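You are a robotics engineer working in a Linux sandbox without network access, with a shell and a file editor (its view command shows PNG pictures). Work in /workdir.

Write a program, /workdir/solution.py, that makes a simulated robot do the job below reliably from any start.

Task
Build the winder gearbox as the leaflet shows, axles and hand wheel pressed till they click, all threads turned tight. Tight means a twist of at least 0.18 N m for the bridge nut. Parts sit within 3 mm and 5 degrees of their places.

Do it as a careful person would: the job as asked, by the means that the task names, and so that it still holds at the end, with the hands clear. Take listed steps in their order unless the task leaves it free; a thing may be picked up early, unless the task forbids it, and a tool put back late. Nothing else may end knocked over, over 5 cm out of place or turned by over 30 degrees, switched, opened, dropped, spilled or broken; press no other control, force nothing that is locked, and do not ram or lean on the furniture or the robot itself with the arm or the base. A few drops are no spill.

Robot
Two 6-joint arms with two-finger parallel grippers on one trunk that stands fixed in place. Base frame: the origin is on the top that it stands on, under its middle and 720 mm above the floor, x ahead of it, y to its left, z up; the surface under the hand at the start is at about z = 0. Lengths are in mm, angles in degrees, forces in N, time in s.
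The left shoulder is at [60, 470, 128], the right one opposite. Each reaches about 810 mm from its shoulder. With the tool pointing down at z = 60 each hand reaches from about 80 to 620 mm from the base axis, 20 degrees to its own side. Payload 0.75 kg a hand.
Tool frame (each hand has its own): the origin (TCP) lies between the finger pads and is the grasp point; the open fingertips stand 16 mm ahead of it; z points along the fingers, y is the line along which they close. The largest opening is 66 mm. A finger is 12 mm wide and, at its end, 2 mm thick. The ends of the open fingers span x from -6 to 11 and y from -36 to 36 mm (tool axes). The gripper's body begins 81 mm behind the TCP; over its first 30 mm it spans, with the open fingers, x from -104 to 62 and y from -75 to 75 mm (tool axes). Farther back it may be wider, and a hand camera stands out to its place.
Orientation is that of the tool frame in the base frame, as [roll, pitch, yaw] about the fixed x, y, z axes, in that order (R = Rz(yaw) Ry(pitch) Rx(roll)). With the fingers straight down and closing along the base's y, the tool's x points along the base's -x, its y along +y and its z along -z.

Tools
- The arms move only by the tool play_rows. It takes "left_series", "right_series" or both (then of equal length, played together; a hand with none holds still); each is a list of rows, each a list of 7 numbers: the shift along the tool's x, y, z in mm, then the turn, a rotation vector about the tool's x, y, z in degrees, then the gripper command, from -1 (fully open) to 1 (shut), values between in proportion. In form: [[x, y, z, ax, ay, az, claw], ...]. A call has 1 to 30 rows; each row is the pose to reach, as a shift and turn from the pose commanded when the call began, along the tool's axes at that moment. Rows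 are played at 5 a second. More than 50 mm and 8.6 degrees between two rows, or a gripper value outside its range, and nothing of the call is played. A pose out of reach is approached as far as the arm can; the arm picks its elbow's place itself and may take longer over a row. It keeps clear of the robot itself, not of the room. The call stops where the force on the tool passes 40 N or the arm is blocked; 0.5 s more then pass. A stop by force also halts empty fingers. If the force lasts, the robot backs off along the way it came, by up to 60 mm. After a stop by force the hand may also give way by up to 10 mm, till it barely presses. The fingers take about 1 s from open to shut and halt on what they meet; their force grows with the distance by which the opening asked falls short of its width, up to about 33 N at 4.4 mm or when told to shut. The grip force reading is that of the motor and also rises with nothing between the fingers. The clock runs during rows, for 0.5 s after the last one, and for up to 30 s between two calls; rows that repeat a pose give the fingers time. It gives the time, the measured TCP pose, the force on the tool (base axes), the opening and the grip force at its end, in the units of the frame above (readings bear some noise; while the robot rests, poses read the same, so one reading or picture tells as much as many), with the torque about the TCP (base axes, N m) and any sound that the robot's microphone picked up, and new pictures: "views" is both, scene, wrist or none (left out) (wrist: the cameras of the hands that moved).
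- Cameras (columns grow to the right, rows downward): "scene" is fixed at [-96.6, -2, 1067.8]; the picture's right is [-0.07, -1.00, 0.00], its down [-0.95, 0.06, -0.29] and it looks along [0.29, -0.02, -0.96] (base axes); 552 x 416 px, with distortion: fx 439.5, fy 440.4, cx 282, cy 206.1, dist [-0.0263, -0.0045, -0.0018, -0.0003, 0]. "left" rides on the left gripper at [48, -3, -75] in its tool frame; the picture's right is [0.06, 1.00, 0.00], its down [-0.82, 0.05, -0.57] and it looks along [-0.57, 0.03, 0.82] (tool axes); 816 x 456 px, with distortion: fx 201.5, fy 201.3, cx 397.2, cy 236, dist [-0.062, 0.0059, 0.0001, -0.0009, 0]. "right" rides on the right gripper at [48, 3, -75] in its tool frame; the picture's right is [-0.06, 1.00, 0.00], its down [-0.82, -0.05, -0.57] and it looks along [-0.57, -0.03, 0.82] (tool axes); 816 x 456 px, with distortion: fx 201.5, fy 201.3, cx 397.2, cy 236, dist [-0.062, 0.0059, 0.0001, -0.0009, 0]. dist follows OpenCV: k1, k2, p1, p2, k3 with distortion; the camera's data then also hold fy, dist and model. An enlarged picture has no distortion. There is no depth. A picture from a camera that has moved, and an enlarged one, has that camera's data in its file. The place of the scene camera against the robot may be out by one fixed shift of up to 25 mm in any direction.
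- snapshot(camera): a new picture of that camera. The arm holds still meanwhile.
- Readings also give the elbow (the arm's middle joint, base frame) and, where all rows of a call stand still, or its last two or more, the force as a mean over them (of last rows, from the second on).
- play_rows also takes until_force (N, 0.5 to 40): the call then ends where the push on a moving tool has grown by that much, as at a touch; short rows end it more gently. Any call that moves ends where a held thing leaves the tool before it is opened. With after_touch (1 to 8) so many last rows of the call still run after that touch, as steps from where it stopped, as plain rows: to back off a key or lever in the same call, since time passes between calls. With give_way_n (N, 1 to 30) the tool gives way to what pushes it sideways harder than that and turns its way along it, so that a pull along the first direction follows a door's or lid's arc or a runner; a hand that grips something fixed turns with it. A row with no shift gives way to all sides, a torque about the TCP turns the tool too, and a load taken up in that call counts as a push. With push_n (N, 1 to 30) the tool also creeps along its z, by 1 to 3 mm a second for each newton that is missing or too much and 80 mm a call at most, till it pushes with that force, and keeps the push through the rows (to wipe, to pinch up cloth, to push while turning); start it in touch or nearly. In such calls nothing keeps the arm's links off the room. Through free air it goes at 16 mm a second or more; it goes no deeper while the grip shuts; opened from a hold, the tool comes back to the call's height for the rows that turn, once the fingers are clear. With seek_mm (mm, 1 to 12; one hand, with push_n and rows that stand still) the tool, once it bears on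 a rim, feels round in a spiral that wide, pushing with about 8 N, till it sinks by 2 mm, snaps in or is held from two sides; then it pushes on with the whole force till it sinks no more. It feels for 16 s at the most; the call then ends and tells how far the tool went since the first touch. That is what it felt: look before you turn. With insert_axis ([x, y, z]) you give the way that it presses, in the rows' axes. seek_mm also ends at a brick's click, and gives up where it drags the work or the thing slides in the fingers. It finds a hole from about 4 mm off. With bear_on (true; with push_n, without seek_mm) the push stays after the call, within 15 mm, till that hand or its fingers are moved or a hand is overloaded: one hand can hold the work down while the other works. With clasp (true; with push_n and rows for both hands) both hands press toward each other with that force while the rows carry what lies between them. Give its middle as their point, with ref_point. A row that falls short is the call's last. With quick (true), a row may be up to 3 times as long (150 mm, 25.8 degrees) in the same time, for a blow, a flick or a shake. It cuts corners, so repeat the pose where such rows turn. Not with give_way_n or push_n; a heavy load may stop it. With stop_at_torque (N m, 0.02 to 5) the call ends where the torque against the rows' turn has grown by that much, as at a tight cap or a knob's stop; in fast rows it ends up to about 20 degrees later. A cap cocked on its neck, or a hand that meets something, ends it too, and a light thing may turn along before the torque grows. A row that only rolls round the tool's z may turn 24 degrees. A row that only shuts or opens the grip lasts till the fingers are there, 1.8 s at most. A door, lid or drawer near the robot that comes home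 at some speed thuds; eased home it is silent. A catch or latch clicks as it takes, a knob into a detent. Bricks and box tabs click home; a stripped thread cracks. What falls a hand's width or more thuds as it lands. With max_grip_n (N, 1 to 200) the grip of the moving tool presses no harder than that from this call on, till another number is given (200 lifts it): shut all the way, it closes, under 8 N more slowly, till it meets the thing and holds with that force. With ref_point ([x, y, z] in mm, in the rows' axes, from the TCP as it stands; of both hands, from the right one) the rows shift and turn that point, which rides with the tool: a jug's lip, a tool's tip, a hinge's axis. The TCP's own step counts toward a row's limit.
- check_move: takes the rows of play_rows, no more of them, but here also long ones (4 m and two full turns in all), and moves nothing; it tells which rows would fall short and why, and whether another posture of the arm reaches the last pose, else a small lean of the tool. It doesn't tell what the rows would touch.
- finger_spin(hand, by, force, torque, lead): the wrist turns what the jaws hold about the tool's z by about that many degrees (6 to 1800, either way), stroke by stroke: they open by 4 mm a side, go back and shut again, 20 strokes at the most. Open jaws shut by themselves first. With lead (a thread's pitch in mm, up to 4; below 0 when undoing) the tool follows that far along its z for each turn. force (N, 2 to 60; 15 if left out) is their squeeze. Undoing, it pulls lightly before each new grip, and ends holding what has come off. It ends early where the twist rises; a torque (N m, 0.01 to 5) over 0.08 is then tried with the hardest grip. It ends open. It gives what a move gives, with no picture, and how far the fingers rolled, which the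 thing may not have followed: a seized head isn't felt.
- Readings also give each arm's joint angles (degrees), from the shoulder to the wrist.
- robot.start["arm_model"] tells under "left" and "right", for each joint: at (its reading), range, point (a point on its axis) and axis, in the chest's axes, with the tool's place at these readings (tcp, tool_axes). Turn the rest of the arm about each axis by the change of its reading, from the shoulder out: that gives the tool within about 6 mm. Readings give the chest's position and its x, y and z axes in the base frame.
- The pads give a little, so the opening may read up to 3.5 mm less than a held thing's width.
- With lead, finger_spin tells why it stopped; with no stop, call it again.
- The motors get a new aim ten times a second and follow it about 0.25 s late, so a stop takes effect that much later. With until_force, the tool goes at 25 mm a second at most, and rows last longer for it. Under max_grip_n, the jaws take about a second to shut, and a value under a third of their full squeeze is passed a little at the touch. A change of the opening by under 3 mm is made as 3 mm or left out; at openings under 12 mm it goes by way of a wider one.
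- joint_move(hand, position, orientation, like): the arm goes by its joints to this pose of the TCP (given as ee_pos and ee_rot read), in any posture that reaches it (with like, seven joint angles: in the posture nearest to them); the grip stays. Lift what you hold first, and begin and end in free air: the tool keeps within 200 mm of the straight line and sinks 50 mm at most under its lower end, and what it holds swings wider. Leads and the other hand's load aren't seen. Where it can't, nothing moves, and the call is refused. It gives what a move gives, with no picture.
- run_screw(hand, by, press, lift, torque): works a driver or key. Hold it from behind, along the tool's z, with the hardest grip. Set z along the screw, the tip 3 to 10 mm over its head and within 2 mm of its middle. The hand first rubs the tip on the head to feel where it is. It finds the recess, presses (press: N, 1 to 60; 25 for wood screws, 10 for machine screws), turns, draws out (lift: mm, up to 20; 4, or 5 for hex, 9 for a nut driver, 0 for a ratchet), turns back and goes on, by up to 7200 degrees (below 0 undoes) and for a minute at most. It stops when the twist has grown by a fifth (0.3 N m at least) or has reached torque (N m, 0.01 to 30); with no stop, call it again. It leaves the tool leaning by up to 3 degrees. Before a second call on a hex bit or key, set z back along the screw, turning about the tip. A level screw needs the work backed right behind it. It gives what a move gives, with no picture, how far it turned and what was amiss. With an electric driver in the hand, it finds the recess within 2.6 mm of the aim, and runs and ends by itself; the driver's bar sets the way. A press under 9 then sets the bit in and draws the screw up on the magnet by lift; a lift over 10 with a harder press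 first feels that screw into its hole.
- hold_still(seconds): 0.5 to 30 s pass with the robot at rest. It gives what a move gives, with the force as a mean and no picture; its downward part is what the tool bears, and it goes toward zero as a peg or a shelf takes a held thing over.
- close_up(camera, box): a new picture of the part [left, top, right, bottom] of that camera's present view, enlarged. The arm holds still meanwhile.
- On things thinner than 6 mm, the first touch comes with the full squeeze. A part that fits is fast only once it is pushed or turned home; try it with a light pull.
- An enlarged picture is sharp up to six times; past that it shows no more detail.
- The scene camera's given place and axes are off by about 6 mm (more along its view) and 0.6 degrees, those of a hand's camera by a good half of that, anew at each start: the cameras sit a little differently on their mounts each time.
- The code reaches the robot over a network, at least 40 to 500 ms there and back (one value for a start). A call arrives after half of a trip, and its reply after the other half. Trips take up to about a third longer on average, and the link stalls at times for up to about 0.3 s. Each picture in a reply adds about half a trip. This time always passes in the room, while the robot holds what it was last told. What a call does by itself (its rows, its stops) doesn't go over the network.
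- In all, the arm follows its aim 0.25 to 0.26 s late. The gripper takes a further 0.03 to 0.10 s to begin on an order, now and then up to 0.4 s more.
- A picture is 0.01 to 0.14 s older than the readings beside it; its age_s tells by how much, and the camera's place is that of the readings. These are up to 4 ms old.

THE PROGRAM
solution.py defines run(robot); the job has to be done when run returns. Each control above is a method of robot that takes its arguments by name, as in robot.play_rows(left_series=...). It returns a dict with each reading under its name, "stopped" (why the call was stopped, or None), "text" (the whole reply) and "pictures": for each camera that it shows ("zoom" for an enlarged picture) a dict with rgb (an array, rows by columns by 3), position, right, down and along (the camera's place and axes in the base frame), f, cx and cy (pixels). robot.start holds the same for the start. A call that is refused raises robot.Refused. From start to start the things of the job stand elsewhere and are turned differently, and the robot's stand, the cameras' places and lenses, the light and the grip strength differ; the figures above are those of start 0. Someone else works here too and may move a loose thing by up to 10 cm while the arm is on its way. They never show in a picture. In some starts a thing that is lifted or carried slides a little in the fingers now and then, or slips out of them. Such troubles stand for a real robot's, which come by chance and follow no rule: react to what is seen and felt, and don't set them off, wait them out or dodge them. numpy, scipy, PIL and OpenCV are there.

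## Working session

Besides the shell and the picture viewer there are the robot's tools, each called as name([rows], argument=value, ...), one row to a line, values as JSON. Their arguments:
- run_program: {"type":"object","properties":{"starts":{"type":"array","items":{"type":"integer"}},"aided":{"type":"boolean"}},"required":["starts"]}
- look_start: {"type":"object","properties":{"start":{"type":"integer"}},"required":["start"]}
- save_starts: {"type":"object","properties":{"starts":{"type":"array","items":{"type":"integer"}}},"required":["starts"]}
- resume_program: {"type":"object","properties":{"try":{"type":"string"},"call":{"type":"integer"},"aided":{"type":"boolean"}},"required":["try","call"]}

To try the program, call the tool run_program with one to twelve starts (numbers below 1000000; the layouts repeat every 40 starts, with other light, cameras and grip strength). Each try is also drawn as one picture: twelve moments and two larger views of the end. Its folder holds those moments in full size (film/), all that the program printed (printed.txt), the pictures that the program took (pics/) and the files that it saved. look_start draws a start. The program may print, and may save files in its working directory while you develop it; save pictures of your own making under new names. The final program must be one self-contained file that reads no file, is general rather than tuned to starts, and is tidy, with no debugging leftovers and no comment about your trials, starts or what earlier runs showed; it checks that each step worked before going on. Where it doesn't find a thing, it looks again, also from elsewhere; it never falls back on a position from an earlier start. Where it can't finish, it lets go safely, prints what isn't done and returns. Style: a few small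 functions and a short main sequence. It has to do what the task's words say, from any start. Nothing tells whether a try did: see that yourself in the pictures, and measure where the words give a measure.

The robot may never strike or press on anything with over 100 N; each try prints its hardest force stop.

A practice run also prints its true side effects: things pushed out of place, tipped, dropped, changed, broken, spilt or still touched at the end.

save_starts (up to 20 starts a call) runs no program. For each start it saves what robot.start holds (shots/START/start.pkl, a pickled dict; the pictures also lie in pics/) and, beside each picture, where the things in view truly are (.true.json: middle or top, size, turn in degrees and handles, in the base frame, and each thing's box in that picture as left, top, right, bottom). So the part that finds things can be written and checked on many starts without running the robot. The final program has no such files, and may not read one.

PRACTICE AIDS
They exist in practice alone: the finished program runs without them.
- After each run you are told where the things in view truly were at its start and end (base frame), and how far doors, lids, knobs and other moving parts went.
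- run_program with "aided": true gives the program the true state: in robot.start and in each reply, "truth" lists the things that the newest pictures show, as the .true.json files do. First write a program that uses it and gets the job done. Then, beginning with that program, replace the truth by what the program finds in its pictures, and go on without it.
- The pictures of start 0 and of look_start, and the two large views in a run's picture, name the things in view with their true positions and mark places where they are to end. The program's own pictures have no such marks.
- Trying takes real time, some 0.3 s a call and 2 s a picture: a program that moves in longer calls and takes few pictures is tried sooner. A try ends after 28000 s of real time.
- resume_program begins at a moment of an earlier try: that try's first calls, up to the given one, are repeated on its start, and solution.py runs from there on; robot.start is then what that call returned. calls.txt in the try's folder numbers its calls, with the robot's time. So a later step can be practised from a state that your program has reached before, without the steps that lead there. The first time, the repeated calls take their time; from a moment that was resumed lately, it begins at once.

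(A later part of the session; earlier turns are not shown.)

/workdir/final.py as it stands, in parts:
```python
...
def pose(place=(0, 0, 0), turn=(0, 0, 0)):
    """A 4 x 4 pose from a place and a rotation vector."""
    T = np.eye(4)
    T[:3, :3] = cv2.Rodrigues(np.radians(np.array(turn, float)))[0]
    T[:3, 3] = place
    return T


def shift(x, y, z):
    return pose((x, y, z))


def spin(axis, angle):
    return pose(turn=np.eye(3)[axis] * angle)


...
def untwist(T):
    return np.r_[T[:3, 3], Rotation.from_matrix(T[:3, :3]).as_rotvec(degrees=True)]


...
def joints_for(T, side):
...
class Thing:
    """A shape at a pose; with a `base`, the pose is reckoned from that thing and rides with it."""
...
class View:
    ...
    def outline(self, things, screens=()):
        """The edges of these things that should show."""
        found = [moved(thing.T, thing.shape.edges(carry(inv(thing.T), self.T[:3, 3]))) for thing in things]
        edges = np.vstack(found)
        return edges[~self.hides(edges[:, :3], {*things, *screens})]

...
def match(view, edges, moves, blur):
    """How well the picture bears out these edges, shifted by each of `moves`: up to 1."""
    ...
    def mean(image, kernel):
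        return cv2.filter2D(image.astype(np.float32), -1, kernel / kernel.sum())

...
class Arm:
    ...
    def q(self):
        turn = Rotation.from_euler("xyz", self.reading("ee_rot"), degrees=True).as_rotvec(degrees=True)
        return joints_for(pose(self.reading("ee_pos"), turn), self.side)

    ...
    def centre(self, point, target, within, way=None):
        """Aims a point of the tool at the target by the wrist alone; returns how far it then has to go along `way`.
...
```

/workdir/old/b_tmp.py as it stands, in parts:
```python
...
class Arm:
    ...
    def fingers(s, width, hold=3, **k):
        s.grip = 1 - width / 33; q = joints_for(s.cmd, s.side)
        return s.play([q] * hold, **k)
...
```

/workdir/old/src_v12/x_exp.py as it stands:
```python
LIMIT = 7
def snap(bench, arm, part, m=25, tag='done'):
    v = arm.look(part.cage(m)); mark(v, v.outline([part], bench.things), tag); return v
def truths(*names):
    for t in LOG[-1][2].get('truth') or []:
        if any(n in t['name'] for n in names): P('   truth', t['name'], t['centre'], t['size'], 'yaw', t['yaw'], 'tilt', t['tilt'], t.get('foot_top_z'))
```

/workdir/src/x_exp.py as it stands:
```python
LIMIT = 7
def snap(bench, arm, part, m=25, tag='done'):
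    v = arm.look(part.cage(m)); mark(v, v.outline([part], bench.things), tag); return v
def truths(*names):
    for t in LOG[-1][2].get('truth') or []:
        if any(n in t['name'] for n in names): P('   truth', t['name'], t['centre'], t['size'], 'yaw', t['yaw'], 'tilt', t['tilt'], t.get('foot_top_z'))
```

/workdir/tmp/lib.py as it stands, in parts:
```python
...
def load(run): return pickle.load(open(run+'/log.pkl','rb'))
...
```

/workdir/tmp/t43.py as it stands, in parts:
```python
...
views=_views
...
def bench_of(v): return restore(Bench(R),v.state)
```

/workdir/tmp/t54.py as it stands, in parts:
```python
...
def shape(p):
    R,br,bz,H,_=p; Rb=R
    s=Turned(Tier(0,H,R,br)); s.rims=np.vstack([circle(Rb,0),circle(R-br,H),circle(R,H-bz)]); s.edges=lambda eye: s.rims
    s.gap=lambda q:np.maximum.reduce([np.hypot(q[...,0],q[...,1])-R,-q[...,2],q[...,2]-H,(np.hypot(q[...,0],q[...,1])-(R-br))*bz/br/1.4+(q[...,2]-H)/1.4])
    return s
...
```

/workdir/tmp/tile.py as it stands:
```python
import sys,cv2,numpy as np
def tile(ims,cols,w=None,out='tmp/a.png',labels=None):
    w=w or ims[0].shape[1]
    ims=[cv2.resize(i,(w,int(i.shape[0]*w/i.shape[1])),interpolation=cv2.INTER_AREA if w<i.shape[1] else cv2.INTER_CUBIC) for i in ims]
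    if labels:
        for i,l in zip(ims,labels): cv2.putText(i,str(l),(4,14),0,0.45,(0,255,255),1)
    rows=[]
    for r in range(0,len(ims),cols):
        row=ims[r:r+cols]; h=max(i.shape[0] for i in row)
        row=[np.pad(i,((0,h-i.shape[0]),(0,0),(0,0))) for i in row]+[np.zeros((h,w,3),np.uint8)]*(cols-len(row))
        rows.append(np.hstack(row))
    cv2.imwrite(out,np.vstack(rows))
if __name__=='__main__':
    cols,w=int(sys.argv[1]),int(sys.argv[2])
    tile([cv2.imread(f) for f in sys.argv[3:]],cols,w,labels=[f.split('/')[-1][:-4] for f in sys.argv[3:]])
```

View /workdir/tmp/a.png

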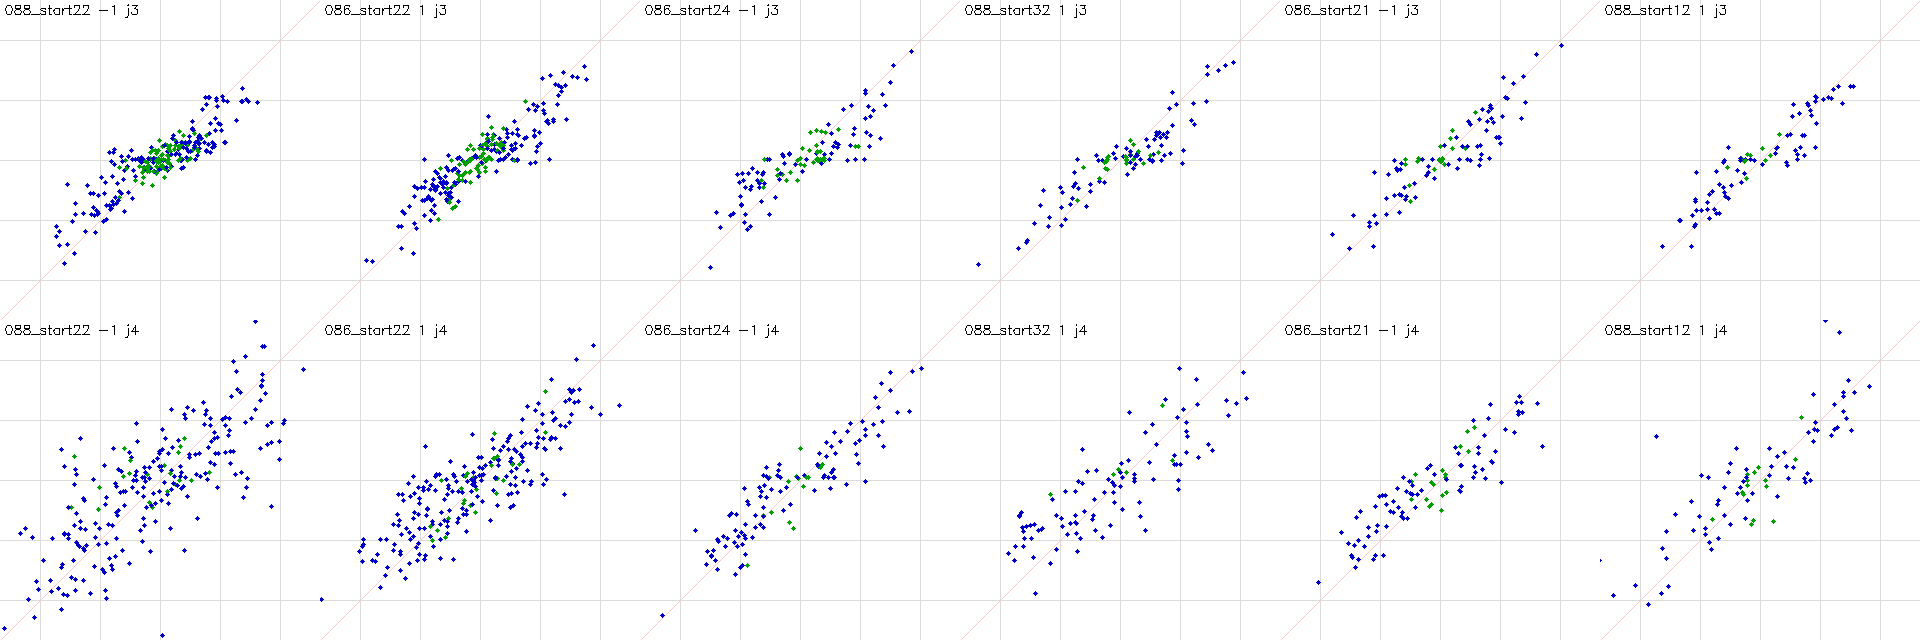

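```bash
cd /workdir && cat > tmp/t126.py <<'EOF'
import pickle,numpy as np,collections
np.set_printoptions(suppress=True,precision=2,floatmode='fixed',sign=' ',linewidth=200)
A=pickle.load(open('tmp/centre.pkl','rb'))
for j in (3,4):
    l0,l1,m=(np.array([x[i][j] for x in A]) for i in (3,4,5)); d=l1-l0; ch=abs(d)>0.01
    want=(d-0.1*np.sign(d))*ch
    print('j',j,'n',len(m),'current residual sd %.3f'%np.std(m-want),'changed %.3f'%np.std((m-want)[ch]),'unchanged %.3f'%np.std(m[~ch]), 'want sd %.2f'%want.std())
    for name,X in (('l1',[l1]),('l1,l0',[l1,l0]),('l1,l0,sd',[l1,l0,np.sign(d)*ch]),('l1,l0,sl',[l1,l0,np.sign(l1)]),('+cube',[l1,l0,l1**3]),('dead',[l1,l0,np.clip(l1,-.3,.3)])):
        X=np.array(X+[np.ones_like(m)]).T; c=np.linalg.lstsq(X,m,rcond=None)[0]; print('   ',name,c,'sd %.3f'%np.std(m-X@c))
    g=collections.defaultdict(list)
    for i,x in enumerate(A): g[x[0],x[2]].append(i)
    for k,I in g.items():
        if len(I)>35:
            X=np.c_[l1[I],l0[I],np.ones(len(I))]; c=np.linalg.lstsq(X,m[I],rcond=None)[0]; print('      ',k,len(I),c,'sd %.2f'%np.std(m[I]-X@c),'current %.2f'%np.std((m-want)[I]))
EOF
python3 tmp/t126.py
```

```text
j 3 n 1896 current residual sd 0.181 changed 0.194 unchanged 0.139 want sd 0.21
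    l1 [ 0.70 -0.01] sd 0.130
    l1,l0 [ 0.68  0.08 -0.01] sd 0.130
    l1,l0,sd [ 0.85 -0.08 -0.06 -0.01] sd 0.128
    l1,l0,sl [ 0.77  0.06 -0.04 -0.01] sd 0.128
    +cube [ 0.57  0.05  0.36 -0.01] sd 0.126
    dead [ 0.95  0.04 -0.42 -0.01] sd 0.126
       ('086_start18', 1) 58 [ 0.76 -0.09  0.02] sd 0.12 current 0.16
       ('086_start21', -1) 97 [ 0.71  0.15  0.00] sd 0.14 current 0.21
       ('086_start22', 1) 235 [ 0.70  0.09 -0.00] sd 0.12 current 0.18
       ('086_start23', 1) 48 [ 0.69  0.01 -0.04] sd 0.10 current 0.15
       ('086_start23', -1) 52 [ 0.64  0.07 -0.03] sd 0.11 current 0.15
       ('086_start24', -1) 117 [ 0.66 -0.04 -0.02] sd 0.14 current 0.18
       ('086_start25', 1) 64 [ 0.61  0.15  0.01] sd 0.13 current 0.19
       ('086_start25', -1) 38 [ 0.74 -0.02 -0.00] sd 0.11 current 0.15
       ('086_start26', 1) 42 [ 0.73  0.10 -0.01] sd 0.12 current 0.17
       ('086_start26', -1) 48 [ 0.60  0.35 -0.04] sd 0.10 current 0.16
       ('086_start29', 1) 53 [ 0.71  0.13  0.02] sd 0.14 current 0.20
       ('088_start12', 1) 85 [ 0.73  0.22  0.01] sd 0.13 current 0.21
       ('088_start16', 1) 36 [ 0.71  0.15  0.02] sd 0.17 current 0.24
       ('088_start22', 1) 51 [ 0.60  0.18  0.04] sd 0.12 current 0.18
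       ('088_start22', -1) 257 [ 0.63  0.04 -0.01] sd 0.12 current 0.16
       ('088_start27', 1) 36 [ 0.62  0.02 -0.00] sd 0.10 current 0.14
       ('088_start28', -1) 45 [ 0.64  0.14  0.01] sd 0.12 current 0.16
       ('088_start28', 1) 57 [ 0.61  0.18  0.02] sd 0.13 current 0.20
       ('088_start30', 1) 45 [ 0.71 -0.16  0.00] sd 0.12 current 0.15
       ('088_start31', 1) 56 [ 0.70  0.23  0.01] sd 0.11 current 0.16
       ('088_start32', 1) 101 [ 0.64  0.20 -0.02] sd 0.12 current 0.19
j 4 n 1896 current residual sd 0.338 changed 0.347 unchanged 0.266 want sd 0.33
    l1 [ 0.73 -0.00] sd 0.246
    l1,l0 [ 0.71  0.05 -0.00] sd 0.246
    l1,l0,sd [ 0.69  0.06  0.01 -0.00] sd 0.246
    l1,l0,sl [ 0.75  0.03 -0.02 -0.00] sd 0.246
    +cube [ 0.71  0.05 -0.00 -0.00] sd 0.246
    dead [ 0.75  0.04 -0.09 -0.00] sd 0.246
       ('086_start18', 1) 58 [ 0.71  0.02  0.02] sd 0.19 current 0.25
       ('086_start21', -1) 97 [ 0.69  0.12  0.00] sd 0.15 current 0.21
       ('086_start22', 1) 235 [ 0.71 -0.07 -0.00] sd 0.20 current 0.25
       ('086_start23', 1) 48 [ 0.74  0.15  0.01] sd 0.22 current 0.31
       ('086_start23', -1) 52 [ 0.88 -0.21  0.00] sd 0.19 current 0.26
       ('086_start24', -1) 117 [ 0.72  0.24 -0.01] sd 0.17 current 0.24
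       ('086_start25', 1) 64 [ 0.84  0.22 -0.12] sd 0.18 current 0.28
       ('086_start25', -1) 38 [ 0.79 -0.02  0.04] sd 0.21 current 0.26
       ('086_start26', 1) 42 [ 0.86 -0.26 -0.02] sd 0.20 current 0.25
       ('086_start26', -1) 48 [ 0.63  0.05 -0.01] sd 0.19 current 0.26
       ('086_start29', 1) 53 [ 0.52  0.34  0.02] sd 0.18 current 0.28
       ('088_start12', 1) 85 [ 0.77  0.01  0.04] sd 0.25 current 0.34
       ('088_start16', 1) 36 [ 0.83 -0.18 -0.02] sd 0.21 current 0.27
       ('088_start22', 1) 51 [ 0.71  0.03 -0.04] sd 0.20 current 0.29
       ('088_start22', -1) 257 [ 0.62  0.19 -0.01] sd 0.39 current 0.60
       ('088_start27', 1) 36 [ 0.71 -0.04  0.04] sd 0.24 current 0.30
       ('088_start28', -1) 45 [ 0.82 -0.08  0.02] sd 0.20 current 0.26
       ('088_start28', 1) 57 [ 0.78 -0.22 -0.02] sd 0.28 current 0.33
       ('088_start30', 1) 45 [ 0.74  0.00  0.03] sd 0.19 current 0.24
       ('088_start31', 1) 56 [ 0.82  0.01  0.04] sd 0.20 current 0.27
       ('088_start32', 1) 101 [ 0.66 -0.03 -0.01] sd 0.22 current 0.29
```

```bash
cd /workdir && cat >> tmp/t126.py <<'EOF'
print()
for j in (3,4):
    l0,l1,m=(np.array([x[i][j] for x in A]) for i in (3,4,5))
    for lo,hi in ((0,.05),(.05,.1),(.1,.2),(.2,.3),(.3,.4),(.4,.5),(.5,.7),(.7,1),(1,3)):
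        I=(abs(l1)>=lo)&(abs(l1)<hi); s=np.sign(l1[I]); print(j,lo,hi,I.sum(),'lead %.2f moved %.2f sd %.2f'%(abs(l1[I]).mean(),(m[I]*s).mean(),(m[I]*s).std()),' small step sd %.2f'%np.std((m-0.7*l1)[I&(abs(l1-l0)<0.2)]),' big step sd %.2f'%np.std((m-0.7*l1)[I&(abs(l1-l0)>0.2)]))
M=np.array([x[5] for x in A]); L=np.array([x[4] for x in A]); R=M-0.7*L
print(R.std(0)); print(np.corrcoef(R.T)); print(L.std(0), M.std(0))
EOF
python3 tmp/t126.py 2>/dev/null | tail -30; python3 - <<'EOF'
import pickle,numpy as np
L=pickle.load(open('/workdir/runs/088_start22/log.pkl','rb'))
for i in list(range(671,681))+list(range(704,714)):
    n,k,r=L[i]
    if 'right_ee_pos' in r: print(i,len(k.get('right_series',[])),r['right_ee_pos'],r['right_ee_rot'],r['right_joint angles'],r['left_joint angles'])
EOF
```

```text
       ('088_start30', 1) 45 [ 0.74  0.00  0.03] sd 0.19 current 0.24
       ('088_start31', 1) 56 [ 0.82  0.01  0.04] sd 0.20 current 0.27
       ('088_start32', 1) 101 [ 0.66 -0.03 -0.01] sd 0.22 current 0.29

3 0 0.05 179 lead 0.02 moved 0.02 sd 0.08  small step sd 0.08  big step sd 0.07
3 0.05 0.1 185 lead 0.07 moved 0.03 sd 0.09  small step sd 0.09  big step sd 0.10
3 0.1 0.2 340 lead 0.15 moved 0.07 sd 0.10  small step sd 0.10  big step sd 0.11
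3 0.2 0.3 293 lead 0.25 moved 0.15 sd 0.13  small step sd 0.15  big step sd 0.12
3 0.3 0.4 318 lead 0.35 moved 0.21 sd 0.14  small step sd 0.14  big step sd 0.14
3 0.4 0.5 247 lead 0.45 moved 0.30 sd 0.16  small step sd 0.17  big step sd 0.15
3 0.5 0.7 257 lead 0.58 moved 0.43 sd 0.16  small step sd 0.12  big step sd 0.15
3 0.7 1 75 lead 0.78 moved 0.65 sd 0.16  small step sd nan  big step sd 0.17
3 1 3 2 lead 1.10 moved 0.91 sd 0.04  small step sd nan  big step sd 0.14
4 0 0.05 114 lead 0.03 moved 0.00 sd 0.22  small step sd 0.15  big step sd 0.25
4 0.05 0.1 109 lead 0.07 moved 0.04 sd 0.29  small step sd 0.34  big step sd 0.23
4 0.1 0.2 232 lead 0.15 moved 0.08 sd 0.19  small step sd 0.18  big step sd 0.20
4 0.2 0.3 259 lead 0.25 moved 0.14 sd 0.20  small step sd 0.20  big step sd 0.21
4 0.3 0.4 221 lead 0.35 moved 0.22 sd 0.22  small step sd 0.22  big step sd 0.21
4 0.4 0.5 249 lead 0.45 moved 0.32 sd 0.23  small step sd 0.17  big step sd 0.23
4 0.5 0.7 379 lead 0.59 moved 0.45 sd 0.27  small step sd 0.30  big step sd 0.26
4 0.7 1 275 lead 0.81 moved 0.60 sd 0.27  small step sd 0.40  big step sd 0.26
4 1 3 54 lead 1.18 moved 0.93 sd 0.37  small step sd nan  big step sd 0.33
[ 0.03  0.10  0.24  0.13  0.25  0.11]
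[[ 1.00 -0.01 -0.02 -0.15 -0.00  0.26]
 [-0.01  1.00 -0.74  0.00  0.35  0.06]
 [-0.02 -0.74  1.00 -0.03 -0.57 -0.04]
 [-0.15  0.00 -0.03  1.00  0.02 -0.23]
 [-0.00  0.35 -0.57  0.02  1.00  0.01]
 [ 0.26  0.06 -0.04 -0.23  0.01  1.00]]
[ 0.03  0.10  0.23  0.37  0.55  0.20] [ 0.03  0.10  0.26  0.29  0.47  0.11]
672 5 [280.8, 49.3, 96.1] [177.9, 8.0, -72.5] [64.5, 43.2, 0.0, 49.1, 7.1, 83.3, -43.8] [-0.2, -32.4, 0.0, 118.8, 2.5, 90.6, 0.5]
673 2 [280.7, 49.2, 96.0] [177.9, 8.0, -72.5] [64.5, 43.2, 0.0, 49.1, 7.1, 83.3, -43.8] [-0.2, -32.4, 0.0, 118.9, 2.5, 90.7, 0.5]
674 2 [280.8, 49.3, 96.0] [177.9, 8.1, -72.3] [64.5, 43.2, 0.0, 49.1, 7.1, 83.3, -44.0] [-0.2, -32.4, 0.0, 118.9, 2.5, 90.7, 0.5]
675 2 [282.8, 50.7, 95.9] [178.5, 8.2, -72.2] [64.5, 43.2, 0.0, 49.2, 6.7, 82.7, -44.0] [-0.2, -32.4, 0.0, 118.9, 2.5, 90.7, 0.5]
676 2 [282.2, 49.7, 96.0] [178.3, 8.0, -72.2] [64.5, 43.2, 0.0, 49.2, 6.7, 83.0, -44.0] [-0.2, -32.4, 0.0, 118.9, 2.5, 90.7, 0.5]
677 2 [281.8, 49.7, 96.1] [178.2, 8.1, -72.2] [64.5, 43.2, 0.0, 49.2, 6.8, 83.0, -44.0] [-0.2, -32.4, 0.0, 118.9, 2.5, 90.7, 0.5]
678 8 [282.2, 50.2, 95.9] [178.3, 8.2, -72.2] [64.5, 43.2, 0.0, 49.3, 6.9, 82.8, -44.1] [-0.2, -32.4, 0.0, 118.9, 2.5, 90.7, 0.6]
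679 4 [282.2, 50.2, 95.9] [178.5, 8.5, -72.3] [64.5, 42.8, 0.0, 49.9, 6.9, 82.2, -44.1] [-0.3, -32.5, 0.0, 118.9, 2.5, 90.7, 0.6]
680 4 [282.2, 50.2, 95.9] [178.7, 8.7, -72.3] [64.5, 42.5, 0.0, 50.5, 6.9, 81.6, -44.1] [-0.3, -32.5, 0.0, 118.9, 2.5, 90.7, 0.6]
704 5 [282.9, 39.7, 106.7] [177.9, 5.0, -73.0] [64.6, 43.0, 0.0, 47.3, 4.9, 87.5, -42.7] [-0.3, -32.6, 0.0, 118.9, 2.5, 90.7, 0.6]
705 2 [283.3, 41.6, 107.0] [178.2, 5.4, -73.2] [64.6, 43.0, 0.0, 47.2, 5.0, 87.1, -42.4] [-0.3, -32.6, 0.0, 118.9, 2.5, 90.7, 0.6]
706 2 [280.7, 40.3, 107.7] [177.4, 5.4, -73.2] [64.6, 43.0, 0.0, 47.0, 5.5, 87.7, -42.4] [-0.3, -32.6, 0.0, 118.9, 2.5, 90.7, 0.6]
707 2 [281.2, 41.3, 108.7] [177.6, 5.5, -73.4] [64.6, 43.0, 0.0, 46.9, 5.5, 87.7, -42.3] [-0.3, -32.6, 0.0, 118.9, 2.5, 90.7, 0.6]
708 2 [281.6, 42.0, 108.6] [177.7, 5.7, -73.4] [64.6, 43.0, 0.0, 46.8, 5.4, 87.5, -42.3] [-0.3, -32.6, 0.0, 118.9, 2.5, 90.7, 0.6]
709 2 [283.7, 41.0, 108.5] [178.2, 5.2, -73.3] [64.6, 43.0, 0.0, 46.8, 4.8, 87.4, -42.3] [-0.3, -32.6, 0.0, 118.9, 2.5, 90.7, 0.7]
710 2 [281.9, 41.4, 108.5] [177.8, 5.5, -73.3] [64.6, 43.0, 0.0, 46.8, 5.3, 87.6, -42.3] [-0.3, -32.6, 0.0, 118.9, 2.5, 90.7, 0.7]
711 2 [281.2, 39.7, 107.1] [177.5, 5.1, -73.3] [64.6, 43.0, 0.0, 47.1, 5.3, 87.8, -42.3] [-0.3, -32.6, 0.0, 118.9, 2.5, 90.7, 0.7]
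712 2 [281.3, 39.8, 107.1] [177.5, 5.1, -73.3] [64.6, 43.0, 0.0, 47.1, 5.2, 87.8, -42.3] [-0.3, -32.6, 0.0, 118.9, 2.5, 90.7, 0.7]
713 8 [281.9, 40.7, 98.2] [177.1, 4.6, -73.4] [64.6, 44.1, 0.0, 46.9, 5.2, 87.6, -42.3] [-0.3, -32.6, 0.0, 118.9, 2.5, 90.7, 0.7]
```

```bash
cd /workdir && cat > tmp/t127.py <<'EOF'
import pickle,re,sys,glob,numpy as np,collections
src=''.join(open(f).read() for f in sorted(glob.glob('/workdir/src/[a-w]_*.py'))); exec(src)
np.set_printoptions(suppress=True,precision=3,floatmode='fixed',sign=' ',linewidth=200)
def qof(r,name,side):
    return joints_for(pose(r[name+'_ee_pos'],Rotation.from_euler('xyz',r[name+'_ee_rot'],degrees=True).as_rotvec(degrees=True)),side)
for run in ('088_start22','088_start12','088_start32'):
    L=pickle.load(open('runs/%s/log.pkl'%run,'rb'))
    for name,side in (('left',1),('right',-1)):
        R=[r for n,k,r in L if name+'_series' in k]
        Q=np.array([qof(r,name,side) for r in R]); J=np.array([r[name+'_joint angles'] for r in R])[:,[0,1,3,4,5,6]]
        for sg in ([np.sign(np.corrcoef(Q[:,i],J[:,i])[0,1]) for i in range(6)],):
            D=Q-J*sg; print(run,name,sg,'\n  mean',D.mean(0),'sd',D.std(0))
            I=J[:,2]<60
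            print('  stretched',I.sum(),D[I].mean(0),D[I].std(0))
            I=J[:,2]>90
            print('  bent     ',I.sum(),D[I].mean(0),D[I].std(0))
EOF
python3 tmp/t127.py
```

```text
Traceback (most recent call last):
  File "/workdir/tmp/t127.py", line 10, in <module>
    Q=np.array([qof(r,name,side) for r in R]); J=np.array([r[name+'_joint angles'] for r in R])[:,[0,1,3,4,5,6]]
                ~~~^^^^^^^^^^^^^
  File "/workdir/tmp/t127.py", line 5, in qof
    return joints_for(pose(r[name+'_ee_pos'],Rotation.from_euler('xyz',r[name+'_ee_rot'],degrees=True).as_rotvec(degrees=True)),side)
                           ~^^^^^^^^^^^^^^^^
KeyError: 'left_ee_pos'
```

```bash
cd /workdir && sed -i "s/if name+'_series' in k\]/if name+'_series' in k and n=='play_rows']/" tmp/t127.py && python3 tmp/t127.py
```

```text
088_start22 left [np.float64(-1.0), np.float64(1.0), np.float64(1.0), np.float64(-1.0), np.float64(1.0), np.float64(-1.0)] 
  mean [-0.007 -0.100  0.126  0.004 -0.062 -0.048] sd [ 0.036  0.046  0.060  0.046  0.064  0.060]
  stretched 20 [-0.018 -0.127  0.175  0.007 -0.082 -0.059] [ 0.035  0.056  0.097  0.049  0.074  0.048]
  bent      162 [-0.011 -0.090  0.111  0.000 -0.053 -0.050] [ 0.042  0.043  0.049  0.048  0.060  0.070]
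088_start22 right [np.float64(1.0), np.float64(1.0), np.float64(1.0), np.float64(1.0), np.float64(1.0), np.float64(1.0)] 
  mean [-0.003 -0.135  0.196  0.024 -0.093  0.038] sd [ 0.035  0.121  0.232  0.047  0.130  0.049]
  stretched 641 [-0.006 -0.146  0.216  0.033 -0.104  0.036] [ 0.033  0.133  0.257  0.042  0.141  0.048]
  bent      74 [-0.003 -0.087  0.108  0.002 -0.045  0.057] [ 0.049  0.041  0.046  0.049  0.058  0.062]
088_start12 left [np.float64(-1.0), np.float64(1.0), np.float64(1.0), np.float64(-1.0), np.float64(1.0), np.float64(-1.0)] 
  mean [-0.001 -0.096  0.120 -0.002 -0.050 -0.046] sd [ 0.039  0.048  0.067  0.048  0.068  0.052]
  stretched 103 [ 0.006 -0.108  0.131 -0.008 -0.031 -0.048] [ 0.029  0.060  0.113  0.044  0.100  0.041]
  bent      346 [ 0.000 -0.085  0.107 -0.007 -0.047 -0.046] [ 0.044  0.044  0.049  0.049  0.060  0.056]
088_start12 right [np.float64(1.0), np.float64(1.0), np.float64(1.0), np.float64(1.0), np.float64(1.0), np.float64(1.0)] 
  mean [-0.004 -0.100  0.122 -0.003 -0.062  0.047] sd [ 0.037  0.043  0.065  0.047  0.059  0.052]
  stretched 26 [-0.008 -0.120  0.145 -0.015 -0.072  0.066] [ 0.037  0.059  0.094  0.046  0.069  0.041]
  bent      101 [-0.007 -0.085  0.110  0.002 -0.055  0.036] [ 0.040  0.037  0.044  0.053  0.051  0.061]
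088_start32 left [np.float64(-1.0), np.float64(1.0), np.float64(1.0), np.float64(-1.0), np.float64(1.0), np.float64(-1.0)] 
  mean [-0.000 -0.087  0.109  0.006 -0.035 -0.049] sd [ 0.038  0.043  0.060  0.050  0.068  0.050]
  stretched 48 [-0.002 -0.106  0.146 -0.002 -0.075 -0.032] [ 0.037  0.053  0.090  0.051  0.073  0.050]
  bent      271 [ 0.003 -0.082  0.106 -0.008 -0.043 -0.036] [ 0.042  0.042  0.049  0.045  0.063  0.050]
088_start32 right [np.float64(1.0), np.float64(1.0), np.float64(1.0), np.float64(1.0), np.float64(1.0), np.float64(1.0)] 
  mean [-0.002 -0.095  0.117 -0.006 -0.047  0.048] sd [ 0.038  0.046  0.067  0.049  0.070  0.055]
  stretched 21 [ 0.012 -0.129  0.170 -0.004 -0.069  0.041] [ 0.025  0.061  0.095  0.049  0.080  0.048]
  bent      59 [ 0.010 -0.086  0.106 -0.008 -0.053  0.056] [ 0.045  0.044  0.049  0.053  0.056  0.068]
```

```bash
cd /workdir && cat > tmp/t128.py <<'EOF'
import pickle,re,sys,glob,numpy as np,collections
src=''.join(open(f).read() for f in sorted(glob.glob('/workdir/src/[a-w]_*.py'))); exec(src)
np.set_printoptions(suppress=True,precision=3,floatmode='fixed',sign=' ',linewidth=200)
def fk(q,side,p):
    T=pose((p[0],p[1]*side,p[2]),(0,0,q[0]))
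    for step in (spin(1,q[1]),pose((p[3],0,p[4]),(0,q[2]-90,0)),pose((p[5],0,0),(q[3],0,0)),spin(1,q[4]),spin(1,90)@pose((p[7],p[8]*side,p[6]),(0,0,q[5]))): T=T@step
    return T
for run in ('088_start22','088_start12','088_start32','088_start30'):
    L=pickle.load(open('runs/%s/log.pkl'%run,'rb')); D=[]
    for name,side in (('left',1),('right',-1)):
        R=[r for n,k,r in L if name+'_series' in k and n=='play_rows'][::4]
        for r in R:
            J=np.array(r[name+'_joint angles'])[[0,1,3,4,5,6]]*(-side,1,1,-side,1,-side)
            D.append((J,side,pose(r[name+'_ee_pos'],Rotation.from_euler('xyz',r[name+'_ee_rot'],degrees=True).as_rotvec(degrees=True))))
    def mis(p): return np.concatenate([untwist(inv(T)@fk(J,s,p))*(1,1,1,5,5,5) for J,s,T in D])
    p0=np.array([60,470,128,60,300,300,199.7,0,0.])
    r=least_squares(mis,p0); print(run,r.x,mis(p0).reshape(-1,6).mean(0),mis(p0).reshape(-1,6).std(0),mis(r.x).reshape(-1,6).std(0)); print('  ',L[0][2]['chest position'] if 'chest position' in L[0][2] else '')
print(L[0][2]['arm_model']['right'])
EOF
python3 tmp/t128.py
```

```text
088_start22 [ 59.943 469.993 128.165  59.526 299.965 299.818 199.910  -0.279   0.008] [-0.169 -0.108  0.184  0.010  0.215 -0.076] [ 0.272  0.332  0.364  0.244  0.250  0.329] [ 0.230  0.269  0.322  0.244  0.250  0.329]
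   [-0.1, -0.1, 128.3]
088_start12 [ 59.965 469.908 128.188  59.484 299.890 300.063 199.795  -0.019   0.098] [-0.155  0.042  0.121  0.028  0.232  0.111] [ 0.333  0.309  0.337  0.210  0.260  0.342] [ 0.210  0.254  0.277  0.210  0.260  0.342]
   [-0.0, 0.1, 128.1]
088_start32 [ 60.058 469.914 128.068  59.511 299.975 299.936 199.818  -0.030   0.027] [-0.086 -0.029  0.091 -0.016  0.199  0.115] [ 0.385  0.322  0.319  0.211  0.256  0.332] [ 0.218  0.252  0.279  0.211  0.256  0.332]
   [-0.1, -0.1, 128.1]
088_start30 [ 59.936 470.092 127.383  59.535 300.118 299.947 199.217  -0.194  -0.005] [-0.139  0.015  0.142  0.019  0.239  0.025] [ 0.374  0.283  0.338  0.217  0.276  0.369] [ 0.235  0.232  0.309  0.217  0.276  0.369]
   [0.0, 0.0, 127.9]
{'at': [51.52, 13.78, 0.0, 72.48, 0.1, 95.13, 51.05], 'range': [[-175.0, 175.0], [-104.0, 70.0], [0.0, 0.0], [2.0, 178.0], [-175.0, 175.0], [-105.0, 126.0], [-175.0, 175.0]], 'point': [[60.0, -470.0, -48.0], [60.0, -470.0, 0.0], [60.0, -470.0, 0.0], [140.5, -368.8, 277.2], [264.7, -212.5, 290.2], [326.8, -134.4, 296.8], [325.0, -136.3, 192.1]], 'axis': [[0.0, 0.0, 1.0], [-0.7828, 0.6223, 0.0], [0.0, 0.0, 0.0], [-0.7828, 0.6223, 0.0], [0.621, 0.7811, 0.0652], [-0.7829, 0.6222, 0.0017], [-0.0164, -0.0179, -0.9997]], 'slides': [False, False, False, False, False, False, False], 'tcp': [323.6, -138.0, 97.1], 'tool_axes': [[-0.9999, -0.0074, 0.0157], [-0.0076, 0.9998, -0.0178], [-0.0156, -0.0179, -0.9997]]}
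```

```bash
cd /workdir && cat tmp/t43.py; cat > tmp/t129.py <<'EOF'
exec(open('/workdir/tmp/t43.py').read())
import re,glob,sys
for r in sorted(sum((glob.glob('runs/%s*'%a) for a in sys.argv[1:]),[])):
    out=open(r+'/out.txt').read().split('\n')
    for v in views(r[5:],lambda d:d['who']=='enter') if False else [v for v in views(r[5:]) if v.who=='enter']:
        b=bench_of(v); part=[t for t in b.things if t.name=='input gear'][0]
        hand=part.base.T; res=[]
        for dz in range(-1,9):
            best=-1
            for turn in part.shape.turns:
                T=part.T@shift(0,0,dz)@spin(2,turn)
                e=v.outline([Thing(part.name,T)])
                best=max(best,match(v,e,np.array([(x,y,0) for x in (-.4,0,.4) for y in (-.3,0,.3)])@hand[:3,:3].T,0.4).max())
            res.append(best)
        print(r[5:],v.n,np.array(res),[l for l in out if l.startswith('[%d] held'%v.n) or l.startswith('[%d] enter'%(v.n-1))])
EOF
python3 tmp/t129.py 088
```

```text
exec(open('/workdir/tmp/off.py').read())
_views=views
for f in ('d_arm','e_cal','f_plan','g_find','h_job'): exec(open(f'/workdir/src/{f}.py').read())
exec(open('/workdir/src/dev.py').read().split('_fit, _look')[0])
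views=_views
class R: start={}
def bench_of(v): return restore(Bench(R),v.state)Traceback (most recent call last):
  File "/workdir/tmp/t129.py", line 7, in <module>
    hand=part.base.T; res=[]
         ^^^^^^^^^^^
  File "<string>", line 43, in T
  File "<string>", line 38, in q
  File "<string>", line 34, in reading
KeyError: 'left_ee_rot'
```

```bash
cd /workdir && cat tmp/off.py; cat tmp/t110.py | head -20
```

```text
import sys,pickle,glob,time
for f in ('a_math','b_shapes','c_vision'): exec(open(f'/workdir/src/{f}.py').read())
sys.path.insert(0,'/workdir/tmp'); from tile import tile
np.set_printoptions(suppress=True, linewidth=200, precision=2)
def ee(r,n): return pose(r[n+'_ee_pos'],Rotation.from_euler('xyz',r[n+'_ee_rot'],degrees=True).as_rotvec(degrees=True))
def setfault(v,fault):
    v.tool=tool_at(v.q+fault[:6],v.side); v.T=v.tool@twist(fault[6:])@MOUNT[v.side]; v.fingers=Thing('fingers',v.tool,shape=Fingers(v.width))
def zooms(run,faults=None):
    L=pickle.load(open(f'/workdir/runs/{run}/log.pkl','rb')); out=[]
    for i,(n,k,r) in enumerate(L):
        if n=='close_up' and k['camera']!='scene':
            nm=k['camera']; side=1 if nm=='left' else -1
            v=View(r['pictures']['zoom'],None,None); v.side=side; v.i=i; v.q=joints_for(ee(last,nm),side); v.width=last[nm+'_gripper_width']; v.truth=r.get('truth')
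            setfault(v,faults[side] if faults else np.zeros(12)); out.append(v)
        elif 'left_ee_pos' in r: last=r
    return out
def draw(v,pts,col=(0,0,255),im=None,gamma=.7):
    if im is None: im=(255*((v.rgb[...,::-1]-8)/255)**gamma).astype(np.uint8).copy()
    for u in v.pixels(pts[:,:3]): cv2.circle(im,(int(u[0]*8),int(u[1]*8)),7,col,-1,cv2.LINE_AA,3)
    return im
TRUTH=pickle.load(open('/workdir/tmp/allt.pkl','rb'))
def views(run):
    V=pickle.load(open(f'/workdir/runs/{run}/views.pkl','rb')); F=sorted(glob.glob(f'/workdir/runs/{run}/pics/*zoom*.png'),key=lambda f:int(f.split('/')[-1].split('_')[0]))[-len(V):]; out=[]
    for d,f in zip(V,F):
        v=View(dict(rgb=cv2.imread(f)[...,::-1],f=d['f'][0],fy=d['f'][1],cx=d['centre'][0],cy=d['centre'][1]),d['T'],Thing('fingers',d['tool'],shape=Fingers(d['width'])))
        v.__dict__.update({k:d[k] for k in ('n','who','side','q','state','truth','tool')}); v.file=f; yield v
exec(open('/workdir/tmp/t43.py').read())
import sys
P=lambda *a:None
mark=lambda *a,**k:None
files=[]
for spec in sys.argv[1:]:
    run,n=spec.split('@')
    v=[v for v in views(run) if v.n==int(n)][0]
    b=bench_of(v)
    class A:
        def __init__(s,T): s.T=T
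    part=[t for t in b.things if isinstance(t.base,Arm)][0]
    part.base=A(v.fingers.T)
    see_held(v,part); see_bed(b,v)
    pts=np.vstack([v.outline(b.family(b.bed),b.things)[::2,:3], v.outline([part])[::2,:3]])
    im=(255*((v.rgb[...,::-1]-8)/255)**0.7).astype(np.uint8).copy()
    c=v.pixels(part.place); k=4
    x0,y0=int(c[0]-100),int(c[1]-140); x0=max(0,x0); y0=max(0,y0)
    im=cv2.resize(im[y0:y0+200,x0:x0+200],None,fx=k,fy=k,interpolation=cv2.INTER_CUBIC)
    for u in v.pixels(pts): cv2.circle(im,(int((u[0]-x0+0.5)*k),int((u[1]-y0+0.5)*k)),1,(0,0,255),-1)
```

```bash
cd /workdir && cat >> tmp/t43.py <<'EOF'

class Hand:
    def __init__(s,T): s.T=T
def scene(v):
    b=bench_of(v)
    for t in b.things:
        if isinstance(t.base,Arm): t.base=Hand(v.fingers.T)
    return b
EOF
sed -i 's/b=bench_of(v); part/b=scene(v); part/' tmp/t129.py; python3 tmp/t129.py 088
```

```text
088_start12 347 [0.56 0.57 0.58 0.52 0.37 0.3  0.2  0.15 0.14 0.15] ['[346] enter [ 1.25 -0.86 46.36  0.5  -1.46] F [-2.0, 4.9, 0.3] w 13.50', '[347] held 0.56 0.56 [  0.07  -0.09 -22.6 ] [ 0.03 -0.02 -0.01]']
088_start16 388 [0.4  0.48 0.55 0.58 0.57 0.57 0.51 0.36 0.26 0.18] ['[387] enter [-1.38  1.92 50.36  0.94  0.4 ] F [-2.8, 5.6, 2.2] w 13.00', '[388] held 0.64 0.55 [ -0.56   2.98 -22.51] [ 1.78  0.08 -0.08]']
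088_start22 331 [0.6  0.58 0.55 0.47 0.31 0.25 0.19 0.13 0.12 0.16] ['[330] enter [-0.55  1.1  48.46  1.3  -0.42] F [-3.3, 2.5, 0.4] w 12.70', '[331] held 0.63 0.60 [-0.13 -0.06 -0.27] [-1.05  0.22  1.99]']
088_start27 331 [0.57 0.58 0.55 0.47 0.36 0.28 0.21 0.16 0.14 0.15] ['[330] enter [-0.43  0.48 48.37  0.34  1.22] F [-0.7, 2.4, 0.9] w 13.70', '[331] held 0.58 0.59 [  0.12  -0.03 -22.28] [-0.46 -0.13  0.99]']
088_start28 437 [0.59 0.6  0.59 0.45 0.33 0.27 0.2  0.18 0.19 0.22] ['[436] enter [ 0.14 -0.06 48.58  0.41 -0.88] F [-2.4, 1.3, 0.9] w 13.50', '[437] held 0.62 0.60 [ -2.06   0.05 -15.4 ] [ 0.19 -0.04 -0.03]']
088_start30 348 [0.56 0.54 0.5  0.39 0.3  0.25 0.2  0.2  0.18 0.19] ['[347] enter [ 1.3   2.2  46.1   1.5  -1.23] F [-6.6, 10.4, -2.9] w 13.20', '[348] held 0.56 0.55 [ 0.04 -0.07 -0.36] [-0.43  0.03  1.01]']
088_start31 379 [0.57 0.56 0.55 0.51 0.37 0.27 0.19 0.13 0.11 0.12] ['[378] enter [-0.77 -0.58 49.01  0.4  -0.14] F [0.4, -1.1, 3.3] w 12.70', '[379] held 0.59 0.56 [-0.14  0.08  0.86] [-0.49  0.24  0.98]']
088_start32 524 [0.61 0.61 0.58 0.53 0.42 0.3  0.16 0.1  0.09 0.12] ['[523] enter [-0.41 -1.   46.27 -1.34  1.05] F [-4.7, -11.1, -2.7] w 13.70', '[524] held 0.63 0.61 [-0.12 -0.01  0.43] [-1.01 -0.02  1.97]']
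```

```bash
cd /workdir && wc -l src/*.py && ls runs | tail -12 && cat tmp/full.sh tmp/mk.sh tmp/ed.py
```

```text
  121 src/a_math.py
  169 src/b_shapes.py
  156 src/c_vision.py
  229 src/d_arm.py
   82 src/dev.py
   86 src/e_cal.py
  149 src/f_plan.py
  242 src/g_find.py
  611 src/h_job.py
    6 src/x_exp.py
 1851 total
086_start27
086_start28
086_start29
087_start24
088_start12
088_start16
088_start22
088_start27
088_start28
088_start30
088_start31
088_start32
cd /workdir; sh tmp/mk.sh <<'EOF'
@guarded
def run(robot):
    rb, arms, bench = begin(robot)
    main(bench)
EOF
cd /workdir; cat src/[a-w]_*.py src/dev.py src/x_exp.py - > solution.py
def sub(p, old, new):
    p='/workdir/src/'+p+'.py'; s=open(p).read(); assert s.count(old)==1, (p, s.count(old), old[:60]); open(p,'w').write(s.replace(old,new))
def cut(p, a, b, new):
    p='/workdir/src/'+p+'.py'; s=open(p).read(); i=s.index(a); j=s.index(b,i+1) if b else len(s); open(p,'w').write(s[:i]+new+s[j:])
```

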